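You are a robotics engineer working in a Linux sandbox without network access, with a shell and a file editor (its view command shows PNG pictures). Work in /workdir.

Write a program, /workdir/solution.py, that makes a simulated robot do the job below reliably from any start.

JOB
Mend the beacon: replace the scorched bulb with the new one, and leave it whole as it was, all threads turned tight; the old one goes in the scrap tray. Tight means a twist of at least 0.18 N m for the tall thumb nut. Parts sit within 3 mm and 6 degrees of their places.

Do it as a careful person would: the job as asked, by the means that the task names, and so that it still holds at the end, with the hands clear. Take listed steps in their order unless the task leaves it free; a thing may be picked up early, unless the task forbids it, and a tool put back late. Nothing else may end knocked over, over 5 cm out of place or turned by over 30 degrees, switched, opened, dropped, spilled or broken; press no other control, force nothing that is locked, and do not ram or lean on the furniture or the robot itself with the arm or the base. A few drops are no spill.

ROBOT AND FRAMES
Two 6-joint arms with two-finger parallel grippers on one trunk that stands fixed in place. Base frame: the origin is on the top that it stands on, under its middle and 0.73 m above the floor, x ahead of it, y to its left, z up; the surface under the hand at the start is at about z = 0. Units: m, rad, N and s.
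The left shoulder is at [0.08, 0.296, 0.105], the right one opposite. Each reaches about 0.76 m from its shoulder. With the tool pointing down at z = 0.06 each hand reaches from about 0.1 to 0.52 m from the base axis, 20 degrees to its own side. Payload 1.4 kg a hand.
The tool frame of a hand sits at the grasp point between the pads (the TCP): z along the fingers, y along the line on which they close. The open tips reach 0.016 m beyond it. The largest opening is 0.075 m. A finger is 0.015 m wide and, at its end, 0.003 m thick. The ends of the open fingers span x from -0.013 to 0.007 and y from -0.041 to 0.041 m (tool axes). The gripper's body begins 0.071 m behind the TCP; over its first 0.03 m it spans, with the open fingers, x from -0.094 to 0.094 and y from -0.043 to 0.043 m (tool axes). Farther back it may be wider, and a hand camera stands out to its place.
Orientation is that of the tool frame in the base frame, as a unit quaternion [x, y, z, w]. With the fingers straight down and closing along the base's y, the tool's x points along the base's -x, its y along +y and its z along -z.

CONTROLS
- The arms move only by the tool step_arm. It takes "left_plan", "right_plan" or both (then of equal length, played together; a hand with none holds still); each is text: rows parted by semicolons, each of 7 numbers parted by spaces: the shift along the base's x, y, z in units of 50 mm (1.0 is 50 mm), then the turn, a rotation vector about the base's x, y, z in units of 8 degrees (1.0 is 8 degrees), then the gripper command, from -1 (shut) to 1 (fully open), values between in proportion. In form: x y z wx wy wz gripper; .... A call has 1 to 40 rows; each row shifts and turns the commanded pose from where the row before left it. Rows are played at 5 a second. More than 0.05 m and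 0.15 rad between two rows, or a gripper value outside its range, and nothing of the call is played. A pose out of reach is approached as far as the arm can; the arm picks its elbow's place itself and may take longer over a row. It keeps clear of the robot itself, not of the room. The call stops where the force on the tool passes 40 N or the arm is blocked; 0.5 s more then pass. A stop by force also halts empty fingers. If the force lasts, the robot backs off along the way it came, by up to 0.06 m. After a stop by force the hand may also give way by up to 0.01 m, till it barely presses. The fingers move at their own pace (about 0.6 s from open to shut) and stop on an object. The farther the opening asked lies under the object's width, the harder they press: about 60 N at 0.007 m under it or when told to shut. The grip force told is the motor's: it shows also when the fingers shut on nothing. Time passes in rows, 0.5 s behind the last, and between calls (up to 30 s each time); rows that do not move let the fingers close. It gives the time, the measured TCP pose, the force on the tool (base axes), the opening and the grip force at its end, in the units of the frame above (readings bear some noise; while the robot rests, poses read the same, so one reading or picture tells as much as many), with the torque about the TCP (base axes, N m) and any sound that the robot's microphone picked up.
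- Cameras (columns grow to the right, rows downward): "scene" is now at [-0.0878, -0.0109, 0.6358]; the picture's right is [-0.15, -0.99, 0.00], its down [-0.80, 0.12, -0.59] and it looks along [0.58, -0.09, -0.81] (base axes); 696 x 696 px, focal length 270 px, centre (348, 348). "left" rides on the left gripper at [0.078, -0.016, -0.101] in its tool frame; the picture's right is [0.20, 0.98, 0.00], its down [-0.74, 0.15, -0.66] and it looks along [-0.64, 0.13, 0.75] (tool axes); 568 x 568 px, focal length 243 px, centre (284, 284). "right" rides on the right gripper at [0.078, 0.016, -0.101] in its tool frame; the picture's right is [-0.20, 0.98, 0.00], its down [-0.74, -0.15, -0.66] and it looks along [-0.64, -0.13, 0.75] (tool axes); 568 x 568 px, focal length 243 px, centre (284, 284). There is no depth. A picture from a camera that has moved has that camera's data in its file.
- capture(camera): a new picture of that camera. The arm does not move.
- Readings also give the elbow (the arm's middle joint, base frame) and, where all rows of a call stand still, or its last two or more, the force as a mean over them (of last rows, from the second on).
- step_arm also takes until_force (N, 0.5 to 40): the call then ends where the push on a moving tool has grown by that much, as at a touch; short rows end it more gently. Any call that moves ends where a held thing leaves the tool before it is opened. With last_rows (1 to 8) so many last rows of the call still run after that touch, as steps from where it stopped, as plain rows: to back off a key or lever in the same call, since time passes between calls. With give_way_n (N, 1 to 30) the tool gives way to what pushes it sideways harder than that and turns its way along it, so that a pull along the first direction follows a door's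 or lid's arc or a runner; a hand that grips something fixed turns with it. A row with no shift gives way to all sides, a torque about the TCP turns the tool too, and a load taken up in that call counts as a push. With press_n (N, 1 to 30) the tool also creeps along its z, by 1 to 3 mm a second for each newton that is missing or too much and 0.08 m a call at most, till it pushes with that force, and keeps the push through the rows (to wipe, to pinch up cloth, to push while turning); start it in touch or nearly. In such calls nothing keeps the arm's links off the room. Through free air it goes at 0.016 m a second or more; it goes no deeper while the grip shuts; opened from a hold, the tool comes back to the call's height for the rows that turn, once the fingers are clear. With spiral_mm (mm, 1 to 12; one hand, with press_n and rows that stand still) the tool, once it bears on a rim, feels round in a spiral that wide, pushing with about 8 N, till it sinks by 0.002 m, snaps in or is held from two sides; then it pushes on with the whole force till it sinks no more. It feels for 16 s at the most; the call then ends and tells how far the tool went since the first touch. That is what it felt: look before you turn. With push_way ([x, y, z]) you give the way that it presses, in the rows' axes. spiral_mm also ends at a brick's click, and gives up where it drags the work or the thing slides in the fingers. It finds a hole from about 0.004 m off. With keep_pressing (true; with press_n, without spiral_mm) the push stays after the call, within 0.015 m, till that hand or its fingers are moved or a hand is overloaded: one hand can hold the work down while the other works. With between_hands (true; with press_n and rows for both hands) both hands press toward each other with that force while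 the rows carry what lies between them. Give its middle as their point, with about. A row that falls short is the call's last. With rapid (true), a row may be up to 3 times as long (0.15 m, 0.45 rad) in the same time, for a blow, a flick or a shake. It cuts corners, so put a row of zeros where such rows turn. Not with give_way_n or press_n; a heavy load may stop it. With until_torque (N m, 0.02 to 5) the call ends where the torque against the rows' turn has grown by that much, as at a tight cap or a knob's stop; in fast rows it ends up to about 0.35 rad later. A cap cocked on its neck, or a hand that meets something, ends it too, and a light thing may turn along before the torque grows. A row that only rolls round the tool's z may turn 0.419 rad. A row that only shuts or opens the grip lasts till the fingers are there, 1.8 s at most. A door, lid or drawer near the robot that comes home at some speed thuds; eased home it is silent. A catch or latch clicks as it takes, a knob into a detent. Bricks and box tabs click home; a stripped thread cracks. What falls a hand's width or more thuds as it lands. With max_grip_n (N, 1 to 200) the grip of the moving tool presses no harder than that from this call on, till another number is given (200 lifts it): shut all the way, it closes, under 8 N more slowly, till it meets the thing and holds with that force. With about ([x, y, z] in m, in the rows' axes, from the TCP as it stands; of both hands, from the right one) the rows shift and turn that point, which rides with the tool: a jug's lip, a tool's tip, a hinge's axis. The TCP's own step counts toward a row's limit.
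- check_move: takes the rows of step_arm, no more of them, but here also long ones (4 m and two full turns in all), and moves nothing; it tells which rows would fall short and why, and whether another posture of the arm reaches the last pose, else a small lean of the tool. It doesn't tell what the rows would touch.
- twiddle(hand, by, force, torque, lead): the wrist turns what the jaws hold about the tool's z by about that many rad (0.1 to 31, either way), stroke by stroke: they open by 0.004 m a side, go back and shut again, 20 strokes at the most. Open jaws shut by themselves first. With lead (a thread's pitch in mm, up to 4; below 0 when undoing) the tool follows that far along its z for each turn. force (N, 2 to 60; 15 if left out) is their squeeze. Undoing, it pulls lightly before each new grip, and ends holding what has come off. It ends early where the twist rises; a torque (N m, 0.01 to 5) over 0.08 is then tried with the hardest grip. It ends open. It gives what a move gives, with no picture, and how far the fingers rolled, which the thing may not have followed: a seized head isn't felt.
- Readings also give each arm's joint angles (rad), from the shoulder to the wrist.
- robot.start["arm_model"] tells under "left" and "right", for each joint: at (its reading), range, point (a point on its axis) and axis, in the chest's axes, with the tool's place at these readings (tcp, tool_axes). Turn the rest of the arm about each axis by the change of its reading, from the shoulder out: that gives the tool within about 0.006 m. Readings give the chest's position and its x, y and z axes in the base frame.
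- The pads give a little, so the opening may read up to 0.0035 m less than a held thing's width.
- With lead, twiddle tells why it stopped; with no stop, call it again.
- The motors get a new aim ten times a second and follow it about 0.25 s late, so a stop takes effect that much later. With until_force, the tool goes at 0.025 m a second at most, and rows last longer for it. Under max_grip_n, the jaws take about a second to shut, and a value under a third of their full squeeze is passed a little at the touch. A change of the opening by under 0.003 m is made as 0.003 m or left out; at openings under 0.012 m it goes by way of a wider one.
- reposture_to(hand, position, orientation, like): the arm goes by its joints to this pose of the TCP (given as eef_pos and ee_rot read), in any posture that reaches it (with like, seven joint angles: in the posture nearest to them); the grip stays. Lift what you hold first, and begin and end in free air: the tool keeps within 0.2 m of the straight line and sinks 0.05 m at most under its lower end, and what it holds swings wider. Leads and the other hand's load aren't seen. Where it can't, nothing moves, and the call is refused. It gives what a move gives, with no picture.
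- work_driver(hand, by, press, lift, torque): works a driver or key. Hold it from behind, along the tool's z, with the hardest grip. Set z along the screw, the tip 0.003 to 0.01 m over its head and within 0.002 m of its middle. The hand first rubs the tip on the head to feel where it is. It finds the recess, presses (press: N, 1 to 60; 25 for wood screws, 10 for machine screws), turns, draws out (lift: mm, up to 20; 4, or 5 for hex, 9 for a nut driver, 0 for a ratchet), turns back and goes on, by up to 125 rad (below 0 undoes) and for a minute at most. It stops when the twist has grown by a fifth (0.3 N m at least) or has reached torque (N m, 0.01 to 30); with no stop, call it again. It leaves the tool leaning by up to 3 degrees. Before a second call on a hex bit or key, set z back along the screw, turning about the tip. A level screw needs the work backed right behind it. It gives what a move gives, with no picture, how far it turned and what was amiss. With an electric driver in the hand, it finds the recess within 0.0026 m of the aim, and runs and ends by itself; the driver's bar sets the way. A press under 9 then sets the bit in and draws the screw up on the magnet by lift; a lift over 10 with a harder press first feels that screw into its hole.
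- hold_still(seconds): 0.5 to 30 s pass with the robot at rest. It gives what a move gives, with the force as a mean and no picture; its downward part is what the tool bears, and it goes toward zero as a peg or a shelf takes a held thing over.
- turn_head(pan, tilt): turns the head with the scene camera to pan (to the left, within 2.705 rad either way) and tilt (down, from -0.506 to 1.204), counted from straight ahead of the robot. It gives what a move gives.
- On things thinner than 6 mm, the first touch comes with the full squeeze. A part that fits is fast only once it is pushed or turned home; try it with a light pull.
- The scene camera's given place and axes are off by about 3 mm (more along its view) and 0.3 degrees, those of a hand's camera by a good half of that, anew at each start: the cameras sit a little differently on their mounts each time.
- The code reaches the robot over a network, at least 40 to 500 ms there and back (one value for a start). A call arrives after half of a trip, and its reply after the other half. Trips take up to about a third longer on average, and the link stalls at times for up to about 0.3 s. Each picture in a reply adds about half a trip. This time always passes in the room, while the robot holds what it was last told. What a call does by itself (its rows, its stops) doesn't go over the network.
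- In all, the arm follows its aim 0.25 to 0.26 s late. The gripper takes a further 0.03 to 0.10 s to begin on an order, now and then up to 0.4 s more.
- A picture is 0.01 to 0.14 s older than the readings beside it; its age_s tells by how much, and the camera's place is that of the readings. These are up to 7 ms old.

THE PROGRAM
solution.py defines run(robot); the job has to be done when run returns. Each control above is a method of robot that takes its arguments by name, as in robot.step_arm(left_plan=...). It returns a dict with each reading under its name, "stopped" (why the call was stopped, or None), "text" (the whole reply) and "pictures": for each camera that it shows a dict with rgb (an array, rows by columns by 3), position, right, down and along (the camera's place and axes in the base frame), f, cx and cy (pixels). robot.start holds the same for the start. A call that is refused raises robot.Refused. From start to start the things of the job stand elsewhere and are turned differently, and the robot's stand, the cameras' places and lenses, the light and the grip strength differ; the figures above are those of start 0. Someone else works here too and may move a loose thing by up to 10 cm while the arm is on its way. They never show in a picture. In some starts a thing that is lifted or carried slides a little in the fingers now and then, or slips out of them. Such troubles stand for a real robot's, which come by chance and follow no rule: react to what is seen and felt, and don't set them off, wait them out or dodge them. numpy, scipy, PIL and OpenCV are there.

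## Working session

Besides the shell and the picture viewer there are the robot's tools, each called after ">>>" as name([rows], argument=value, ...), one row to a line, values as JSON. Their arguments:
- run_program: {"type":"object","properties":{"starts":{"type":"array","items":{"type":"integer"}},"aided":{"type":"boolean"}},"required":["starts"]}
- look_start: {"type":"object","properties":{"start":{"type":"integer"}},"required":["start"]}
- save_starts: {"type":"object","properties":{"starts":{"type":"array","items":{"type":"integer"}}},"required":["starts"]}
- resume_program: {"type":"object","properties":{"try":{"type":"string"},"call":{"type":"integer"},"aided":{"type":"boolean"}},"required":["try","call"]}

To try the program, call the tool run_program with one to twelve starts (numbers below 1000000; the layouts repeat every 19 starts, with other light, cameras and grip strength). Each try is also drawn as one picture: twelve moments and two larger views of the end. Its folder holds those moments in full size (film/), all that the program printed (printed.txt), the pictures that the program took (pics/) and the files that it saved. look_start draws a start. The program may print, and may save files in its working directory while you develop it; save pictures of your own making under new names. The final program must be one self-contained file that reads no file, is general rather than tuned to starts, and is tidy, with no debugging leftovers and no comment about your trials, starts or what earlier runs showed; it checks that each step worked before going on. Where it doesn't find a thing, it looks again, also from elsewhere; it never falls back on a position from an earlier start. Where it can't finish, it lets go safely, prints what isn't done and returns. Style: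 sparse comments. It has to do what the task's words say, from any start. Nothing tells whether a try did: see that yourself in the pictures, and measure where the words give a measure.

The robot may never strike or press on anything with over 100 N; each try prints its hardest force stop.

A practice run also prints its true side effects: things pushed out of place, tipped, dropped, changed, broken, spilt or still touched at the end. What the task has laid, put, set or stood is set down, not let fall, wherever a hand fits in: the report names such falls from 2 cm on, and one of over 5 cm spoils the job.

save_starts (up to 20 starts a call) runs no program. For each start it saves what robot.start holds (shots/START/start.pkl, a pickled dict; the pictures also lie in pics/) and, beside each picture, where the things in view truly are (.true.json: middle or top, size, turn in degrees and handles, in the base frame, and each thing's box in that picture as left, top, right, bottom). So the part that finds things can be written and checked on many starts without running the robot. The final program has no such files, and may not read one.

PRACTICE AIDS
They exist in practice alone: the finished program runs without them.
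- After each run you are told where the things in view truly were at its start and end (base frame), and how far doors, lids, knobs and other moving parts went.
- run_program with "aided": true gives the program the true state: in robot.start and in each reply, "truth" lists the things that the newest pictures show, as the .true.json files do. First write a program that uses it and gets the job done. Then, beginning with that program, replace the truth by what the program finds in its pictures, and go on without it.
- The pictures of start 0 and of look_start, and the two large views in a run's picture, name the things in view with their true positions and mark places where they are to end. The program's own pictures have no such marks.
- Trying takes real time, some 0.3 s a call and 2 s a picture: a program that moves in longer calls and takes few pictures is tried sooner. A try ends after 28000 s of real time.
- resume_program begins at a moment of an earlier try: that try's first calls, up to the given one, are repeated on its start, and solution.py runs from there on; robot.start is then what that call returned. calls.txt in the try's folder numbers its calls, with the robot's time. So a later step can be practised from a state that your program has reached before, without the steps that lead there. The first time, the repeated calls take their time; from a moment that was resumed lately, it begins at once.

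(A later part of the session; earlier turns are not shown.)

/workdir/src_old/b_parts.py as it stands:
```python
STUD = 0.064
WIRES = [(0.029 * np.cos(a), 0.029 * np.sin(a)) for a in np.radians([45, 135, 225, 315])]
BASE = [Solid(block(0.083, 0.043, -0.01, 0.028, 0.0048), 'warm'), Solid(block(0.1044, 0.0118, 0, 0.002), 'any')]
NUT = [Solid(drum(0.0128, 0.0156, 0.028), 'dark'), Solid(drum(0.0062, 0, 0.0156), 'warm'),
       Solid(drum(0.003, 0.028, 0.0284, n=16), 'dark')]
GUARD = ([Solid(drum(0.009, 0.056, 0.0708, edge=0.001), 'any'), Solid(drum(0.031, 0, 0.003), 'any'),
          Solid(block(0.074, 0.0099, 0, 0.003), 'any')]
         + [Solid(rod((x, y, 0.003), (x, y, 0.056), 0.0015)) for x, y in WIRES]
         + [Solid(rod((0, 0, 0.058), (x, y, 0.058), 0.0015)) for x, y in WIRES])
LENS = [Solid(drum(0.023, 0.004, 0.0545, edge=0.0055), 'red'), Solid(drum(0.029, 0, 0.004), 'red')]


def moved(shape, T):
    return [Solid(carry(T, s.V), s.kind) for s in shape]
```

```bash
cd /workdir; cat src/g_eyes.py src/f_room.py
```

```text
# ---------------------------------------------------------------- finding things

class Eyes:
    """Finds the things in the pictures and keeps the room up to date."""

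    def __init__(self, room):
        self.room, self.rig, self.cal = room, room.rig, room.cal

    def beacon_shape(self, but=None):
        return BASE + [s for p in self.room.parts if p.place == 'seat' and p is not but
                       for s in moved(p.shape, inv(self.cal.beacon()) @ p.pose, p.untouched)]

    def loose_solids(self, but=None):
        room = self.room
        solids = [s for p in room.parts if p is not but and p.place not in ('seat', 'lost') for s in moved(p.shape, p.pose)]
        return solids + (moved(LEAFLET, room.leaflet) if room.leaflet is not None else [])

    def screens(self, part):
        """What may hide the part; its own seat does not count."""
        near = part.place in ('seat', 'perch', 'hand')
        shape = self.beacon_shape(part)
        return self.loose_solids(part) + moved(shape[len(BASE):] if near else shape, self.cal.beacon())

    def look(self, name, busy=None, learn_mount=False):
        """A picture, placed by the beacon where that shows; busy is a part whose place is in doubt."""
        room, view = self.room, self.rig.look(name)
        self.latest = view
        if learn_mount:
            self.cal.see_fingers(view, self.rig.width(name))
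        for p in room.parts:
            if p.place == 'hand':
                p.pose = self.rig.tool(p.hand) @ inv(p.grip)
        others = self.loose_solids() + (moved(busy.shape, busy.pose) if busy and busy.place == 'seat' else [])
        before = self.cal.beacon()
        view.placed = self.cal.see_beacon(view, self.beacon_shape(busy), others).ok
        for p in room.parts:
            if p.place in ('seat', 'perch'):
                p.pose = self.cal.beacon() @ inv(before) @ p.pose
        if view.placed and name != 'scene':
            self.rig.nudge[name] = gap(self.cal.tool(name, view.q), view.T @ inv(self.cal.mount(name)))
        return view

    def robot_mask(self, view):
        mask = view.blind.copy()
        for hand in HANDS:
            T, points = self.cal.arm(hand, self.rig.q(hand))
            balls = [(p, 0.06) for p in link_dots(points)] + [(p, 0.03) for p in carry(T, hand_dots(hand, FULL)[::3, :3])]
            for p, r in balls if hand != view.name else []:
                depth = carry(inv(view.T), p)[2]
                if depth > r:
                    cv2.circle(mask, tuple(view.pixel(p).astype(int).tolist()), int(view.f * r / depth), 1, -1)
        return mask

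    def in_reach(self, P):
        return (P[..., 0] > 0.02) & (np.min([norm(P[..., :2] - c.foot, axis=-1) for c in self.rig.chain.values()], 0) < 0.56)

    def on_table(self, view, shape, T, shift=0.004, turn=0.05, others=()):
        return Fit([view], shape, T, spread(shift, shift, 0.001, 0.004, 0.004, turn), others)

    def find_beacon(self, view):
        parts = self.room.parts[:-1]
        rough = BASE[:1] + [s for p in parts[:2] + parts[3:4] for s in moved(p.shape[:1], p.seat)]
        found = [(0, None)]
        for uv in peaks(view.F[..., 2] - np.median(view.F[..., 2]), 3, 16, 0.2):
            p = view.ground(uv, 0.06)
            if self.in_reach(p):
                yaws = heading(p) + np.linspace(-np.pi, 0, 24, endpoint=False)
                found += hunt(view, rough, [flat(*p[:2], yaw) for yaw in yaws], 0.015, blur=1.3)[:1]
        support, T = max(found, key=lambda f: f[0])
        if support < 0.3:
            return False
        self.cal.x[:3] = *T[:2, 3], heading(T[:, 0])
        for p in parts:
            p.pose = self.room.seat(p)
        placed = self.cal.see_beacon(view, self.beacon_shape()).ok
        for p in parts:
            p.pose = self.room.seat(p)
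        return placed

    def find_tray(self, view):
        yellow = view.F[..., 1] - view.F[..., 2]
        found = [(0, None)]
        for uv in peaks(np.clip(yellow - np.median(yellow), 0, 0.8), 8, 4, 0.3):
            p = view.ground(uv, 0.015)
            if self.in_reach(p):
                found += hunt(view, TRAY, [flat(*p[:2], yaw) for yaw in np.arange(24) * np.pi / 24], 0.03)[:1]
        support, T = max(found, key=lambda f: f[0])
        if support > 0.55:
            T = self.on_table(view, TRAY, T).T
            self.room.tray = flat(*T[:2, 3], heading(T[:, 0]))
        return support > 0.55

    def refind_tray(self, view):
        others = self.loose_solids() + moved(self.beacon_shape(), self.cal.beacon())
        turned = self.room.tray @ about('z', np.linspace(-0.2, 0.2, 7))
        support, T = hunt(view, TRAY, turned, 0.02, others, 1.5)[0]
        fit = self.on_table(view, TRAY, T, others=others)
        found = support > 0.6 and fit.share > 0.35
        if found:
            self.room.tray = flat(*fit.T[:2, 3], heading(fit.T[:, 0]))
        return found

    def find_leaflet(self, view):
        view.blind = self.robot_mask(view)
        B = self.cal.beacon()
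        guesses = [B @ flat(0, 0.19, yaw) for yaw in np.radians(np.arange(-33, 34, 3))]
        found = hunt(view, LEAFLET, guesses, 0.24, blur=2.0, plane=B[:3, :2].T * [[1], [0.6]])[:5]
        fit = max((self.on_table(view, LEAFLET, T, 0.006, 0.03) for _, T in found), key=lambda f: f.merit)
        if fit.count > 80 and fit.share > 0.6:
            self.room.leaflet = flat(*fit.T[:2, 3], heading(fit.T[:, 0]))
        return self.room.leaflet is not None

    def floor(self, p):
        room = self.room
        if BASE_BULK[0].at(self.cal.beacon()).distance(np.r_[p[:2], 0.01]) < 0:
            return 0.028
        return TRAY_FLOOR if room.tray is not None and TRAY_BULK[0].at(room.tray).distance(np.r_[p[:2], 0.002]) < 0 else 0.0

    def classify(self, part):
        """Name the place of a part from its pose."""
        off = inv(self.room.seat(part)) @ part.pose
        if norm(off[:2, 3]) < 0.012 and off[2, 3] > -0.008 and lean(off) < 0.6:
            part.place = 'perch'
        else:
            part.place = 'tray' if self.floor(part.centre()) == TRAY_FLOOR else 'table'

    def sightings(self, part, view):
        """Likely poses of a part, from the patches of a view that nothing known accounts for."""
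        room = self.room
        scale = view.f / min(norm(view.ground(view.c * (1, 0.7)) - view.T[:3, 3]), 0.8)
        table = cv2.medianBlur(np.ascontiguousarray(view.rgb), min(2 * int(0.055 * scale) + 1, 151)) + 12.0
        odd = np.log((cv2.GaussianBlur(view.rgb.astype(np.float32), (0, 0), 1.0) + 12) / table)
        odd = np.dstack([odd.mean(2), odd[..., 0] - odd[..., 2], odd[..., 0] - odd[..., 1]])
        odd = np.clip(strength(KINDS.index(part.shape[0].kind.replace('warm', 'light')), odd), 0, 0.4)
        mask = self.robot_mask(view)
        for lump in room.furniture() + [b.at(p.pose) for p in room.lying_about(part) for b in p.bulk]:
            Pc = carry(inv(view.T), lump.dots())
            if (Pc[:, 2] > 0.02).sum() > 3:
                cover(mask, view.flatten(Pc[Pc[:, 2] > 0.02]), 3)
        ground = view.ground(np.dstack(np.meshgrid(*map(np.arange, mask.shape[::-1]))), 0.01)
        mask |= ~self.in_reach(ground) | (np.min([b.distance(ground) for b in room.bounds], 0) < 0)
        odd, found = odd * (mask == 0), []
        for uv in peaks(odd, 0.006 * scale, 6, 0.03):
            rests = part.rests(view.ground(uv, 0.012)[:2], np.pi / 8)
            support, T = hunt(view, part.shape, rests, 0.006 + 0.6 * part.radius)[0]
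            patch = np.zeros_like(mask)
            cover(patch, view.pixel(carry(T, part.shape[0].V)), 0)
            found.append((support * min(1, odd[patch > 0].sum() / (0.12 * patch.sum() + 1)), T))
        return [T for support, T in sorted(found, key=lambda f: -f[0])[:3] if support > 0.25]

    def on_furniture(self, part, view, point):
        """Likely poses of a part on the beacon or in the tray, whose top is at that point."""
        fits = [self.recognise(part, view, [raised(self.room.seat(part), dz) for dz in (0, 0.005, 0.01)], 0.006),
                self.recognise(part, view, part.rests(point[:2], np.pi / 8, point[2]), 0.075)]
        return [f.T for f in sorted(fits, key=lambda f: -f.merit) if f.share > SEEN]

    def lying_doubt(self, part, T, shift, tilt):
        S = doubt(T, pose(part.centre(T)), np.diag([shift, shift, 0.0008 + 0.02 * tilt, tilt, tilt, 0.08]))
        return self.unturned(part, S)

    @staticmethod
    def unturned(part, S):
        if part.turned:
            S[5], S[:, 5], S[5, 5] = 0, 0, 1e-8
        return S

    def recognise(self, part, view, guesses, span):
        """The best fit among guessed poses that may be off by span."""
        others = self.screens(part)
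        fits = [Fit([view], part.shape, T, self.lying_doubt(part, T, 0.002, 0.03), others, reaches=(3, 2, 2))
                for _, T in hunt(view, part.shape, guesses, span, others)[:4]]
        return max(fits, key=lambda f: f.merit)

    def refind(self, part, view):
        """Measure a part that ought to be where it was left; False if it is not about there."""
        T = part.pose
        near = Fit([view], part.shape, T, self.lying_doubt(part, T, 0.0015, 0.01), self.screens(part))
        floor = self.floor(part.centre())
        wide = self.recognise(part, view, [T] + list(part.rests(part.centre()[:2], floor=floor)), 0.03)
        fit = wide if wide.merit > 1.25 * max(near.merit, 0) + 4 else near
        self.last = near, wide, fit
        if fit.share < SEEN:
            return False
        part.pose = fit.T
        return True

    def in_hand(self, part, view):
        """Measure how the part sits between the fingers; returns whether it has slid since it was taken."""
        tool = view.T @ inv(self.cal.mount(view.name))
        T, others = tool @ inv(part.taken), self.screens(part)
        pinch = pose(carry(T, part.pinched(part.taken)[0]), tool[:3, :3])

        def fitted(T, shift, turn):
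            S = doubt(T, pinch, np.diag([shift, 0.0004, shift, 0.006, turn, max(turn, 0.015)]))
            return Fit([view], part.shape, T, self.unturned(part, S), others, reaches=(3, 2, 2))

        def best(guesses):
            return [G for _, G in hunt(view, part.shape, guesses, 0.014, others, plane=tool[:3, ::2].T)[:2]]

        swings = pinch @ about('y', np.radians(np.arange(-40, 41, 4))) @ inv(pinch)
        starts = [T] + best(swings @ T)
        if not part.turned:
            turns = about('z', np.radians(np.arange(-30, 31, 2)))
            starts += best(T @ turns) + best(starts[1] @ turns)
            starts += best(swings @ starts[3])
        near, wide = fitted(T, 0.0008, 0.006), max((fitted(G, 0.0016, 0.04) for G in starts), key=lambda f: f.merit)
        d = gap(T, wide.T)
        slid = wide.share > SEEN and wide.merit > 1.2 * max(near.merit, 0) + 5 and norm(d[:3]) + max(part.radius, 0.02) * norm(d[3:]) > 0.002
        fit = wide if slid else near
        self.last = near, wide, fit
        if fit.share > SEEN:
            part.grip, part.pose = inv(fit.T) @ tool, fit.T
        if slid:
            part.taken = part.grip
        return slid

    def seated(self, part, view, height=0.0):
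        """Measure a part that ought to sit on its seat: its pose relative to that, or None if it does not show."""
        seat = self.room.seat(part)
        T = raised(seat @ about('z', heading((inv(seat) @ part.pose)[:, 0])), height)
        S = self.unturned(part, spread(0.0007, 0.0007, 0.001, 0.008, 0.008, 0.015))
        amiss = [raised(T, dz) for dz in np.arange(0.004, part.mouth + 0.003 - height, 0.0025)]
        if part.radius > 0.015:
            for turn in about('z', np.arange(0, 2 * np.pi, np.pi / 4 if part.turned else np.pi)):
                edge = turn @ pose((part.radius, 0, 0))
                amiss.append(T @ edge @ about('y', part.mouth / 1.8 / part.radius) @ inv(edge))
        others = self.screens(part)
        near, *fits = (Fit([view], part.shape, G, S, others, reaches=(3, 2, 2)) for G in [T] + amiss)
        wide = max(fits, key=lambda f: f.merit)
        fit = wide if wide.merit > 1.1 * max(near.merit, 0) + 4 else near
        self.last = near, wide, fit
        return inv(T) @ fit.T if fit.share > SEEN else None

# ---------------------------------------------------------------- keeping clear

FINGER = [(0.0162, 0.005, -0.0073, 0.0026), (0.002, 0.0054, -0.018, 0.0048), (-0.012, 0.006, -0.029, 0.007),
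          (-0.021, 0.006, -0.04, 0.011), (-0.03, 0.006, -0.05, 0.0145), (-0.039, 0.006, -0.06, 0.018),
          (-0.049, 0.006, -0.085, 0.023), (-0.056, 0.006, -0.1, 0.028)]
POLE = [Lump(0.052, 0, 0.042), Lump(0.034, 0, 0.075), Lump(0.026, 0, 0.6).at(about('y', -0.2))]


def hand_dots(hand, opening, load=()):
    """Balls (x, y, z, radius) in the tool frame that stand for the hand and what it holds."""
    dots = [(near + (far - near) * u, side * (opening / 2 + thick * v), z, 0)
            for z, near, far, thick in FINGER for side in (-1, 1)
            for u, v in ((0, 1), (1, 0.3), (0, 0), (0.5, 0.65))[:2 if z > 0 else 4]]
    dots += [(x, y, z, 0.008) for x in np.linspace(-0.092, 0.003, 5) for y in (-0.038, 0, 0.038) for z in (-0.068, -0.1)]
    dots += [(*carry(MOUNT[hand], (0, 0, -0.009)), 0.022), (0.04, 0, -0.125, 0.018)]
    dots += [(-0.044, 0, z, 0.04) for z in (-0.125, -0.16)]
    return np.array(dots + [(*p, 0.002) for lump in load for p in lump.dots()])


def link_dots(points):
    return np.stack([points[..., a, :] * (1 - t) + points[..., b, :] * t
                     for a, b, ts in ((1, 2, (0.4, 0.7, 1)), (2, 3, (0.25, 0.5, 0.75, 1)), (4, 4, (0,))) for t in ts], -2)


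class Room:
    """What stands where, and ways for the arms between it."""

    def __init__(self, rig):
        self.rig, self.cal = rig, rig.cal
        self.parts = make_parts()
        self.tray = self.leaflet = None
        self.bounds, self.walls, self.shunned = [], [], []
        self.home = {h: np.r_[rig.q(h)[0], -0.5, 1.7, 1.45, 1.57, 0] for h in HANDS}

    def fence(self):
        """Keep the work to a strip round the beacon that is no wider than the arms' own places."""
        B = self.cal.beacon()
        own = np.vstack([carry(inv(B) @ self.cal.tool(h, self.home[h]), hand_dots(h, FULL)[:, :3]) for h in HANDS])
        self.bounds = [Lump(0, -1, 1, 2, 1, y=1.34).at(B)]
        for side in (-1, 1):
            self.bounds += [Lump(0, -1, 1, 1, 2, x=side * (1 + max(0.4, (side * own[:, 0]).max() + 0.045))).at(B),
                            Lump(0, -1, 0.07, 1, 2, x=side * 1.34).at(B)]
            foot = max(side * carry(inv(B), (*chain.foot, 0))[0] for chain in self.rig.chain.values())
            self.walls += [Lump(0, -1, 1, 1, 2, x=side * (1 + max(0.445, foot + 0.135))).at(B)]

    def seat(self, part):
        return self.cal.beacon() @ part.seat

    def furniture(self):
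        lumps = [b.at(self.cal.beacon()) for b in BASE_BULK] + POLE
        for T, bulk in ((self.tray, TRAY_BULK), (self.leaflet, LEAFLET_BULK)):
            lumps += [b.at(T) for b in bulk if T is not None]
        for chain in self.rig.chain.values():
            x, y = chain.foot
            lumps += [Lump(0.06, 0, 0.12, x=x, y=y), Lump(0, 0, 0.006, 0.037, 0.102, x, y)]
        return lumps

    def lying_about(self, but=None):
        return [p for p in self.parts if p is not but and p.place not in ('hand', 'lost')]

    def lumps(self, hand, but=None):
        other = HANDS[hand == 'left']
        T, points = self.cal.arm(other, self.home[other])
        idle = np.vstack([link_dots(points), carry(T, [(-0.044, 0, -0.09), (-0.02, 0, -0.02), (0.05, 0, -0.1)])])
        return (self.furniture() + self.bounds + [b.at(p.pose) for p in self.lying_about(but) for b in p.bulk]
                + [Lump(0.065, z - 0.06, z + 0.06, x=x, y=y) for x, y, z in idle])

    def clearance(self, hand, q, dots, lumps):
        """How far the arm keeps from everything, up to 0.05 m, at each of the joint readings q."""
        T, points = self.cal.arm(hand, q)
        P, links, r = carry(T, dots[:, :3]), link_dots(points), dots[:, 3]
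        upper = points[:, 2, None] - points[:, 1, None]
        arm = P - points[:, 1, None]
        t = np.clip((arm * upper).sum(-1) / (upper * upper).sum(-1), 0, 1)
        free = np.minimum((norm(arm - t[..., None] * upper, axis=-1) - 0.045 - r).min(1), 0.05)
        free = np.minimum(free, 2.5 * (P[..., 2] - r - 0.001).min(1))
        middle = carry(T, [(-0.01, 0, -0.06)])[:, 0]
        size = (norm(dots[:, :3] - (-0.01, 0, -0.06), axis=1) + r).max()
        for lump in lumps:
            k = np.flatnonzero((lump.distance(middle) - size < free) & (free > -0.01))
            if len(k):
                free[k] = np.minimum(free[k], (lump.distance(P[k]) - r).min(1))
        for lump in self.walls + [b for b in lumps if b.half[2] > 0.1 and b.half[:2].max() < 0.5]:
            free = np.minimum(free, lump.distance(links).min(1) - 0.045)
        return free

    def cost(self, hand, stages, dots, lumps, least=0.002, wanted=0.02):
        """Awkwardness of each of many moves through the tool poses in stages; infinite where it cannot be made."""
        chain, cost = self.rig.chain[hand], np.zeros(len(stages[0]))
        k, q = np.arange(len(cost)), None
        for T in stages:
            q = self.cal.joints(hand, T[k], q)
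            margin = chain.margin(q)
            for h, S in self.shunned:
                if h == hand:
                    d = gap(S, T[k])
                    margin[(norm(d[:, :3], axis=1) < 0.03) & (norm(d[:, 3:], axis=1) < 0.25)] = -1
            ok = margin > 0.05
            k, q, margin = k[ok], q[ok], margin[ok]
            if not len(k):
                break
            free = self.clearance(hand, q, dots, lumps)
            cost[k] = np.maximum(cost[k], 3 * np.maximum(1 - free / wanted, 0) ** 2 + np.maximum(1 - margin / 0.3, 0) ** 2
                                 + 0.5 * np.maximum(1 - q[:, 2] / 0.9, 0))
            k, q = k[free > least], q[free > least]
            if not len(k):
                break
        return np.where(np.isin(np.arange(len(cost)), k), cost, np.inf)

    def route(self, hand, q0, q1, dots, lumps, wanted=0.022):
        """Postures on a short, clear way from q0 to q1."""
        chain, rng = self.rig.chain[hand], np.random.default_rng(0)
        rear = -np.eye(6)[1]

        def eased(q):
            tucked = np.r_[q[0], self.home[hand][1:5], q[5]]
            return [q + k * rear for k in (0, 0.1, 0.22, 0.4)] + [q + k * (tucked - q) for k in (0.35, 0.7, 1)]

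        ways = [[a, b] for a in eased(q0) for b in eased(q1)] + [[q] for q in eased((q0 + q1) / 2)]
        for size in np.linspace(0.1, 0.6, 250):
            ways.append([q0 + t * (q1 - q0) + size * (rear / 2 + rng.normal(size=6) * (0.5, 0.5, 0.5, 0.7, 0.5, 1))
                         for t in (0.15, 0.85)])
        ways = [np.array([q0] + way + [q1]) for way in ways if chain.margin(np.array(way)).min() > 0.03] + [np.array([q0, q1])]
        lengths = [np.abs(np.diff(way, axis=0) * (1, 1, 1, 0.6, 0.6, 0.4)).max(1) for way in ways]
        ends = self.clearance(hand, np.array([q0, q1]), dots, lumps)
        best = -np.inf, None
        for i in np.argsort([d.sum() for d in lengths]):
            way, stops = ways[i], np.r_[0, np.cumsum(lengths[i] + 1e-9)]
            s = np.linspace(0, stops[-1], 3 + int(stops[-1] / 0.035))
            q = np.array([np.interp(s, stops, joint) for joint in way.T]).T
            need = np.minimum(wanted, np.minimum(ends[0] + 0.04 * s, ends[1] + 0.04 * s[::-1]))
            spare = (self.clearance(hand, q, dots, lumps) - need).min()
            if spare > best[0]:
                best = spare, way[1:][(lengths[i] > 1e-6) | (np.arange(len(way) - 1) == len(way) - 2)]
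            if spare > -0.002:
                break
        if best[0] < -0.01:
            raise Setback('no clear way for the %s hand' % hand)
        return best[1]
```

```bash
cd /workdir; cat src/a_geom.py src/b_parts.py
```

```text
"""Mend the beacon: take it apart, swap the bulb, and build it up again."""
import copy

import cv2
import numpy as np
from scipy.ndimage import map_coordinates
from scipy.spatial import ConvexHull
from scipy.spatial.transform import Rotation

inv = np.linalg.inv
norm = np.linalg.norm
HANDS = ('left', 'right')
UP = np.array([0.0, 0.0, 1.0])
FULL = 0.075


class Trouble(Exception):
    """The job cannot go on."""


class Setback(Exception):
    """A step did not work and is worth another try."""


# ---------------------------------------------------------------- poses

def spin(v):
    v = np.array(v, float)
    return Rotation.from_rotvec(v.reshape(-1, 3)).as_matrix().reshape(v.shape + (3,))


def rotvec(R):
    return Rotation.from_matrix(R[..., :3, :3].reshape(-1, 3, 3)).as_rotvec().reshape(R.shape[:-2] + (3,))


def pose(p=(0, 0, 0), R=np.eye(3)):
    T = np.zeros(np.broadcast_shapes(np.shape(p)[:-1], R.shape[:-2]) + (4, 4))
    T[..., :3, :3], T[..., :3, 3], T[..., 3, 3] = R, p, 1
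    return T


def about(axis, angle):
    return pose(R=spin(np.multiply.outer(angle, np.eye(3)['xyz'.index(axis)])))


def flat(x, y, yaw=0.0, z=0.0):
    return pose((x, y, z)) @ about('z', yaw)


def exp6(x):
    return pose(x[:3], spin(x[3:]))


def log6(T):
    return np.r_[T[:3, 3], rotvec(T)]


def gap(A, B):
    """Shift and turn, in the world's axes, that lead from pose A to pose B."""
    turn = rotvec(B[..., :3, :3] @ A[..., :3, :3].swapaxes(-1, -2))
    return np.concatenate([B[..., :3, 3] - A[..., :3, 3], turn], -1)


def shifted(T, d):
    d = np.asarray(d, float)
    return pose(T[..., :3, 3] + d[..., :3], spin(d[..., 3:]) @ T[..., :3, :3] if d.shape[-1] > 3 else T[..., :3, :3])


def raised(T, dz):
    return shifted(T, np.multiply.outer(dz, UP))


def carry(T, P):
    return np.asarray(P) @ T[..., :3, :3].swapaxes(-1, -2) + (T[:3, 3] if T.ndim == 2 else T[..., None, :3, 3])


def unit(v):
    return np.asarray(v, float) / max(norm(v), 1e-12)


def square(R):
    u, _, v = np.linalg.svd(R)
    return u @ v


def heading(v):
    return np.arctan2(v[..., 1], v[..., 0])


def wrap(a, period=2 * np.pi):
    return (a + period / 2) % period - period / 2


def lean(T):
    return np.arccos(np.clip(T[..., 2, 2], -1, 1))


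def facing(yaw, tilt=0.0):
    """Tool axes: fingers down, leaning by tilt toward the heading yaw, in which the camera looks."""
    return about('z', yaw) @ about('y', -np.asarray(tilt)) @ np.diag([-1.0, 1.0, -1.0, 1.0])


def grid(*axes):
    return [a.ravel() for a in np.meshgrid(*axes, indexing='ij')]


def doubt(T, frame, errors):
    """Covariance of pose T, in its own frame, from errors of shift and turn (columns) in another frame."""
    M = inv(T) @ frame
    R = M[:3, :3]
    A = np.block([[R, np.cross(M[:3, 3], R.T).T], [np.zeros((3, 3)), R]]) @ errors
    return A @ A.T


# ---------------------------------------------------------------- shapes

class Solid:
    """A convex piece; kind says how its outline shows (None: it only hides others)."""

    def __init__(self, points, kind=None):
        self.V, self.kind = np.array(points, float), kind
        self.planes = np.unique(np.round(ConvexHull(self.V).equations, 7), axis=0)
        self.middle = (self.V.min(0) + self.V.max(0)) / 2
        self.radius = norm(self.V - self.middle, axis=1).max()

    def hides(self, eye, P, slack):
        D = P - eye
        length = norm(D, axis=1)
        near = norm(np.cross(D, self.middle - eye), axis=1) < self.radius * length
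        out = np.zeros(len(P), bool)
        if near.any():
            den = D[near] @ self.planes[:, :3].T
            t = -(self.planes[:, :3] @ eye + self.planes[:, 3]) / np.where(np.abs(den) < 1e-12, 1e-12, den)
            t0, t1 = np.where(den < 0, t, -9).max(1), np.where(den >= 0, t, 9).min(1)
            out[near] = (t0 < t1) & (t1 > 0) & (t0 < 1 - (slack / length)[near])
        return out


class Lump:
    """A box with its upright edges rounded by r: the rough bulk of a thing that the arms keep clear of."""

    def __init__(self, r, z0, z1, hx=0.0, hy=0.0, x=0.0, y=0.0):
        self.r, self.half, self.T = r, np.array([hx, hy, (z1 - z0) / 2]), pose((x, y, (z0 + z1) / 2))

    def at(self, T):
        lump = copy.copy(self)
        lump.T = T @ self.T
        return lump

    def distance(self, P):
        def corner(a, b):
            return np.sqrt(np.maximum(a, 0) ** 2 + np.maximum(b, 0) ** 2) + np.minimum(np.maximum(a, b), 0)
        d = np.abs((P - self.T[:3, 3]) @ self.T[:3, :3]) - self.half
        return corner(corner(d[..., 0], d[..., 1]) - self.r, d[..., 2])

    def dots(self):
        a, k = grid((np.arange(8) + 0.5) * np.pi / 4, (-1, 0, 1))
        way = np.c_[np.cos(a), np.sin(a), 0 * a]
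        return carry(self.T, (np.sign(way) + np.outer(k, UP)) * self.half + self.r * way)


def lathe(*rings, x=0.0, n=32):
    return np.array([(x + r * np.cos(a), r * np.sin(a), z) for r, z in rings for a in np.arange(n) * 2 * np.pi / n])


def drum(r, z0, z1, x=0.0, edge=0.0, n=32):
    arc = np.linspace(0, np.pi / 2, 4 if edge else 1)
    return lathe((r, z0), *zip(r - edge * (1 - np.cos(arc)), z1 - edge * (1 - np.sin(arc))), x=x, n=n)


def block(hx, hy, z0, z1, edge=0.0, x=0.0):
    arc = np.linspace(0, np.pi / 2, 4 if edge else 1)
    d = np.array([(np.cos(a) * np.cos(b), np.sin(a) * np.cos(b), np.sin(b)) for a in arc for b in arc])
    half = np.array([hx, hy, (z1 - z0) / 2]) - edge
    corners = [np.array([i, j, k]) * (half + edge * d) for i in (-1, 1) for j in (-1, 1) for k in (-1, 1)]
    return np.vstack(corners) + (x, 0, (z0 + z1) / 2)


def rod(a, b, r):
    a, b = np.array(a, float), np.array(b, float)
    u = unit(np.cross(b - a, (0.3, 0.5, 0.8)))
    v = np.cross(unit(b - a), u)
    return np.array([p + r * (u * np.cos(t) + v * np.sin(t)) for p in (a, b) for t in np.arange(10) * np.pi / 5])


def fingers(width, kind='dark'):
    levels = [(0.0162, 0.005, -0.0073, 0.00255), (-0.012, 0.0058, -0.0289, 0.007), (-0.062, 0.006, -0.0492, 0.0278)]
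    return [Solid([(x, side * (width / 2 + 0.0004 + y), z) for z, near, far, thick in pair
                   for x, y in ((near, 0), (far, 0), (near, thick), (far, 0.3 * thick))], kind)
            for side in (-1, 1) for pair in zip(levels, levels[1:])]


# ---------------------------------------------------------------- the things of the job

STUD, PITCH, THREAD = 0.064, 0.001, 0.006
WIRES = [(0.029 * np.cos(a), 0.029 * np.sin(a)) for a in np.radians([45, 135, 225, 315])]

BASE = ([Solid(block(0.0829, 0.0427, -0.01, 0.028, 0.0049), 'warm'), Solid(block(0.1043, 0.0115, 0, 0.0028), 'any'),
         Solid(drum(0.0203, 0.028, 0.03), 'any'), Solid(drum(0.0122, 0.03, 0.037), 'dark')]
        + [Solid(drum(0.009, 0.028, 0.032, x), 'any') for x in (-STUD, STUD)]
        + [Solid(drum(0.0029, 0.032, 0.0454, x, n=16), 'any') for x in (-STUD, STUD)])
BASE_BULK = [Lump(0.004, 0, 0.028, 0.079, 0.039), Lump(0, 0, 0.005, 0.105, 0.012), Lump(0.02, 0.028, 0.038),
             Lump(0.004, 0.028, 0.046, x=-STUD), Lump(0.004, 0.028, 0.046, x=STUD)]

TRAY = [Solid(np.vstack([drum(0.007, 0, 0.024, x, 0.002, 16) + (0, y, 0) for x in (-0.0535, 0.0535)
                         for y in (-0.0375, 0.0375)]), 'yellow')]
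TRAY_FLOOR = 0.004
TRAY_BULK = ([Lump(0, 0, TRAY_FLOOR, 0.06, 0.045)]
             + [Lump(0.003, 0, 0.026, 0, 0.042, x=x) for x in (-0.057, 0.057)]
             + [Lump(0.003, 0, 0.026, 0.057, 0, y=y) for y in (-0.042, 0.042)])

EASEL = about('x', np.radians(-29.5))
LEAFLET = [Solid(carry(EASEL, block(0.2124, 0.001, 0, 0.303)), 'warm')]
LEAFLET_BULK = [Lump(0.005, 0, 0.305, 0.212, 0.01, y=0.01).at(EASEL), Lump(0, 0, 0.12, 0.212, 0.06, y=0.135)]


def moved(shape, T, shown=True):
    solids = [copy.copy(s) for s in shape]
    for s in solids:
        normals = s.planes[:, :3] @ T[:3, :3].T
        s.V, s.middle, s.kind = carry(T, s.V), carry(T, s.middle), s.kind if shown else None
        s.planes = np.c_[normals, s.planes[:, 3] - normals @ T[:3, 3]]
    return solids


class Part:
    """A loose part: its make, its seat on the beacon, and where it is now.

    It is pinched at height pinch, depth beyond the TCP, where it is width wide. Over its seat, the tight fit
    begins at height mouth, and it is free of what it covers at height clear. It rests at the angles in leans.
    """

    def __init__(self, name, shape, bulk, seat, width, pinch, depth, force, mouth, clear, leans,
                 tilt=0.25, turned=True, threaded=False):
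        self.name, self.shape, self.bulk, self.seat = name, shape, bulk, pose(seat)
        self.width, self.pinch, self.depth, self.force, self.tilt = width, pinch, depth, force, tilt
        self.mouth, self.clear, self.leans = mouth, clear, np.radians(leans)
        self.turned, self.threaded = turned, threaded
        self.V = np.vstack([s.V for s in shape])
        self.middle = np.array([0, 0, self.V[:, 2].max() / 2])
        self.radius = norm(self.V[:, :2], axis=1).max()
        self.place, self.pose, self.untouched = 'seat', None, True
        self.hand = self.grip = self.taken = None
        self.taken_from = self.twist = 0.0

    def laid(self, R, xy, floor=0.0):
        """Poses with the turns R that touch the floor and have the part's middle over xy."""
        middle = R[..., :3, :3] @ self.middle
        low = (R[..., 2, :3] @ self.V.T).min(-1)
        return shifted(R, np.stack(np.broadcast_arrays(*(xy - middle[..., :2]).T, floor - low), -1))

    def rests(self, xy, step=np.pi / 12, floor=0.0):
        turns = [about('z', yaw) @ about('y', a) @ about('z', np.pi / 2) for a in self.leans
                 for yaw in (np.arange(0, 2 * np.pi, step) if np.sin(a) > 0.1 else
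                             [0] if self.turned else np.arange(0, np.pi, step / 2))]
        return self.laid(np.array(turns), xy, floor)

    def settled(self, T, floor=0.0):
        """The rest that the part comes to when let go at T."""
        off = self.leans[np.abs(self.leans - lean(T)).argmin()] - lean(T)
        R = pose(R=spin(off * unit(np.cross(UP, T[:3, 2]))) @ T[:3, :3])
        return self.laid(R, self.centre(T)[:2], floor)

    def centre(self, T=None):
        return carry(self.pose if T is None else T, self.middle)

    def upright(self):
        return lean(self.pose) < 0.3

    def held_at(self, yaw, tilt):
        """Tool poses in the part's frame; from the side the fingers reach only a little past its axis."""
        depth = np.where(np.abs(tilt) < 0.8, self.depth, 0.016 - min(0.2 * self.width, 0.008))
        return pose((0, 0, self.pinch)) @ facing(yaw, tilt) @ pose(np.multiply.outer(-depth, UP))

    def held_by_ends(self, down, tilt, side, skew, aside):
        R = about('z', down) @ about('x', skew) @ about('z', tilt) @ about('y', np.pi / 2) @ about('z', side * np.pi / 2)
        return pose(self.middle) @ R @ pose(np.outer(aside, (1, 0, 0)) - 0.0115 * UP)

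    def pinched(self, grip):
        """The point between the pads, and the part's width there."""
        return (self.middle, 2 * self.middle[2]) if abs(grip[2, 1]) > 0.7 else (self.pinch * UP, self.width)

    def hold(self, hand, grip):
        self.hand, self.grip = hand, self.squeezed(grip)
        self.taken = self.grip

    def squeezed(self, grip):
        """The grip after the pads have centred the part and turned it flat against them."""
        point, T = self.pinched(grip)[0], inv(grip)
        axis = T[:3, 2]
        flush = unit(axis * ((0, 1, 0) if abs(axis[1]) > 0.7 else (1, 0, 1)))
        R = spin(np.cross(axis, flush)) @ T[:3, :3]
        return inv(pose(carry(T, point) * (1, 0, 1) - R @ point, R))


def make_parts():
    nut = [Solid(drum(0.0128, 0.0151, 0.0278), 'dark'), Solid(drum(0.0064, 0, 0.0151), 'warm'),
           Solid(drum(0.0031, 0.0278, 0.028, n=16), 'dark')]
    guard = ([Solid(drum(0.009, 0.0558, 0.0707, edge=0.001), 'any'), Solid(drum(0.0311, 0, 0.0029), 'any'),
              Solid(drum(0.0249, 0.0027, 0.0035), 'any'), Solid(block(0.0739, 0.0097, 0, 0.0029), 'any')]
             + [Solid(drum(0.0042, 0.0029, 0.0031, x, n=16), 'any') for x in (-STUD, STUD)]
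             + [Solid(rod((x, y, 0.003), (x, y, 0.056), 0.0015)) for x, y in WIRES]
             + [Solid(rod((0, 0, 0.058), (x, y, 0.058), 0.0015)) for x, y in WIRES])
    guard_bulk = [Lump(0.002, 0, 0.0595, 0.02, 0.02), Lump(0.009, 0.056, 0.071), Lump(0, 0, 0.003, 0.074, 0.01),
                  Lump(0.031, 0, 0.003)]
    lens = [Solid(lathe((0.0237, 0.051), (0.021, 0.054)), 'red'), Solid(drum(0.0291, 0, 0.0035), 'red'),
            Solid(drum(0.0233, 0.0038, 0.0508))]
    diffuser = [Solid(drum(0.0167, 0, 0.0443), 'any'), Solid(lathe((0.0167, 0.0443), (0.0153, 0.0464)), 'any'),
                Solid(drum(0.014, 0.0464, 0.0466), 'light')]

    def bulb(name, kind, force):
        shape = [Solid(drum(0.01, 0.0145, 0.0404, edge=0.003), kind), Solid(drum(0.0075, 0, 0.0145), 'any'),
                 Solid(drum(0.0046, 0.0404, 0.0406, n=16), 'any')]
        return Part(name, shape, [Lump(0.01, 0, 0.04)], (0, 0, 0.028), 0.02, 0.029, 0.008, force, 0.01, 0.01,
                    (0, 90, 180))

    return [Part('thumb nut', nut, [Lump(0.0128, 0, 0.028)], (x, 0, 0.035), 0.0256, 0.0218, 0.0097, 20, 0.011, 0.011,
                 (0, 67, 90, 180), tilt=0.0, threaded=True) for x in (STUD, -STUD)] + [
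        Part('guard', guard, guard_bulk, (0, 0, 0.032), 0.018, 0.0665, 0.011, 50, 0.014, 0.051, (0, 99), turned=False),
        Part('lens', lens, [Lump(0.023, 0, 0.0545), Lump(0.029, 0, 0.004)], (0, 0, 0.028), 0.047, 0.036, 0.004, 30,
             0.005, 0.047, (0, 97, 180)),
        Part('diffuser', diffuser, [Lump(0.0167, 0, 0.047)], (0, 0, 0.028), 0.0334, 0.032, 0.004, 25, 0.005, 0.04,
             (0, 90, 180)),
        bulb('scorched bulb', 'dark', 18), bulb('new bulb', 'warm', 28)]
```

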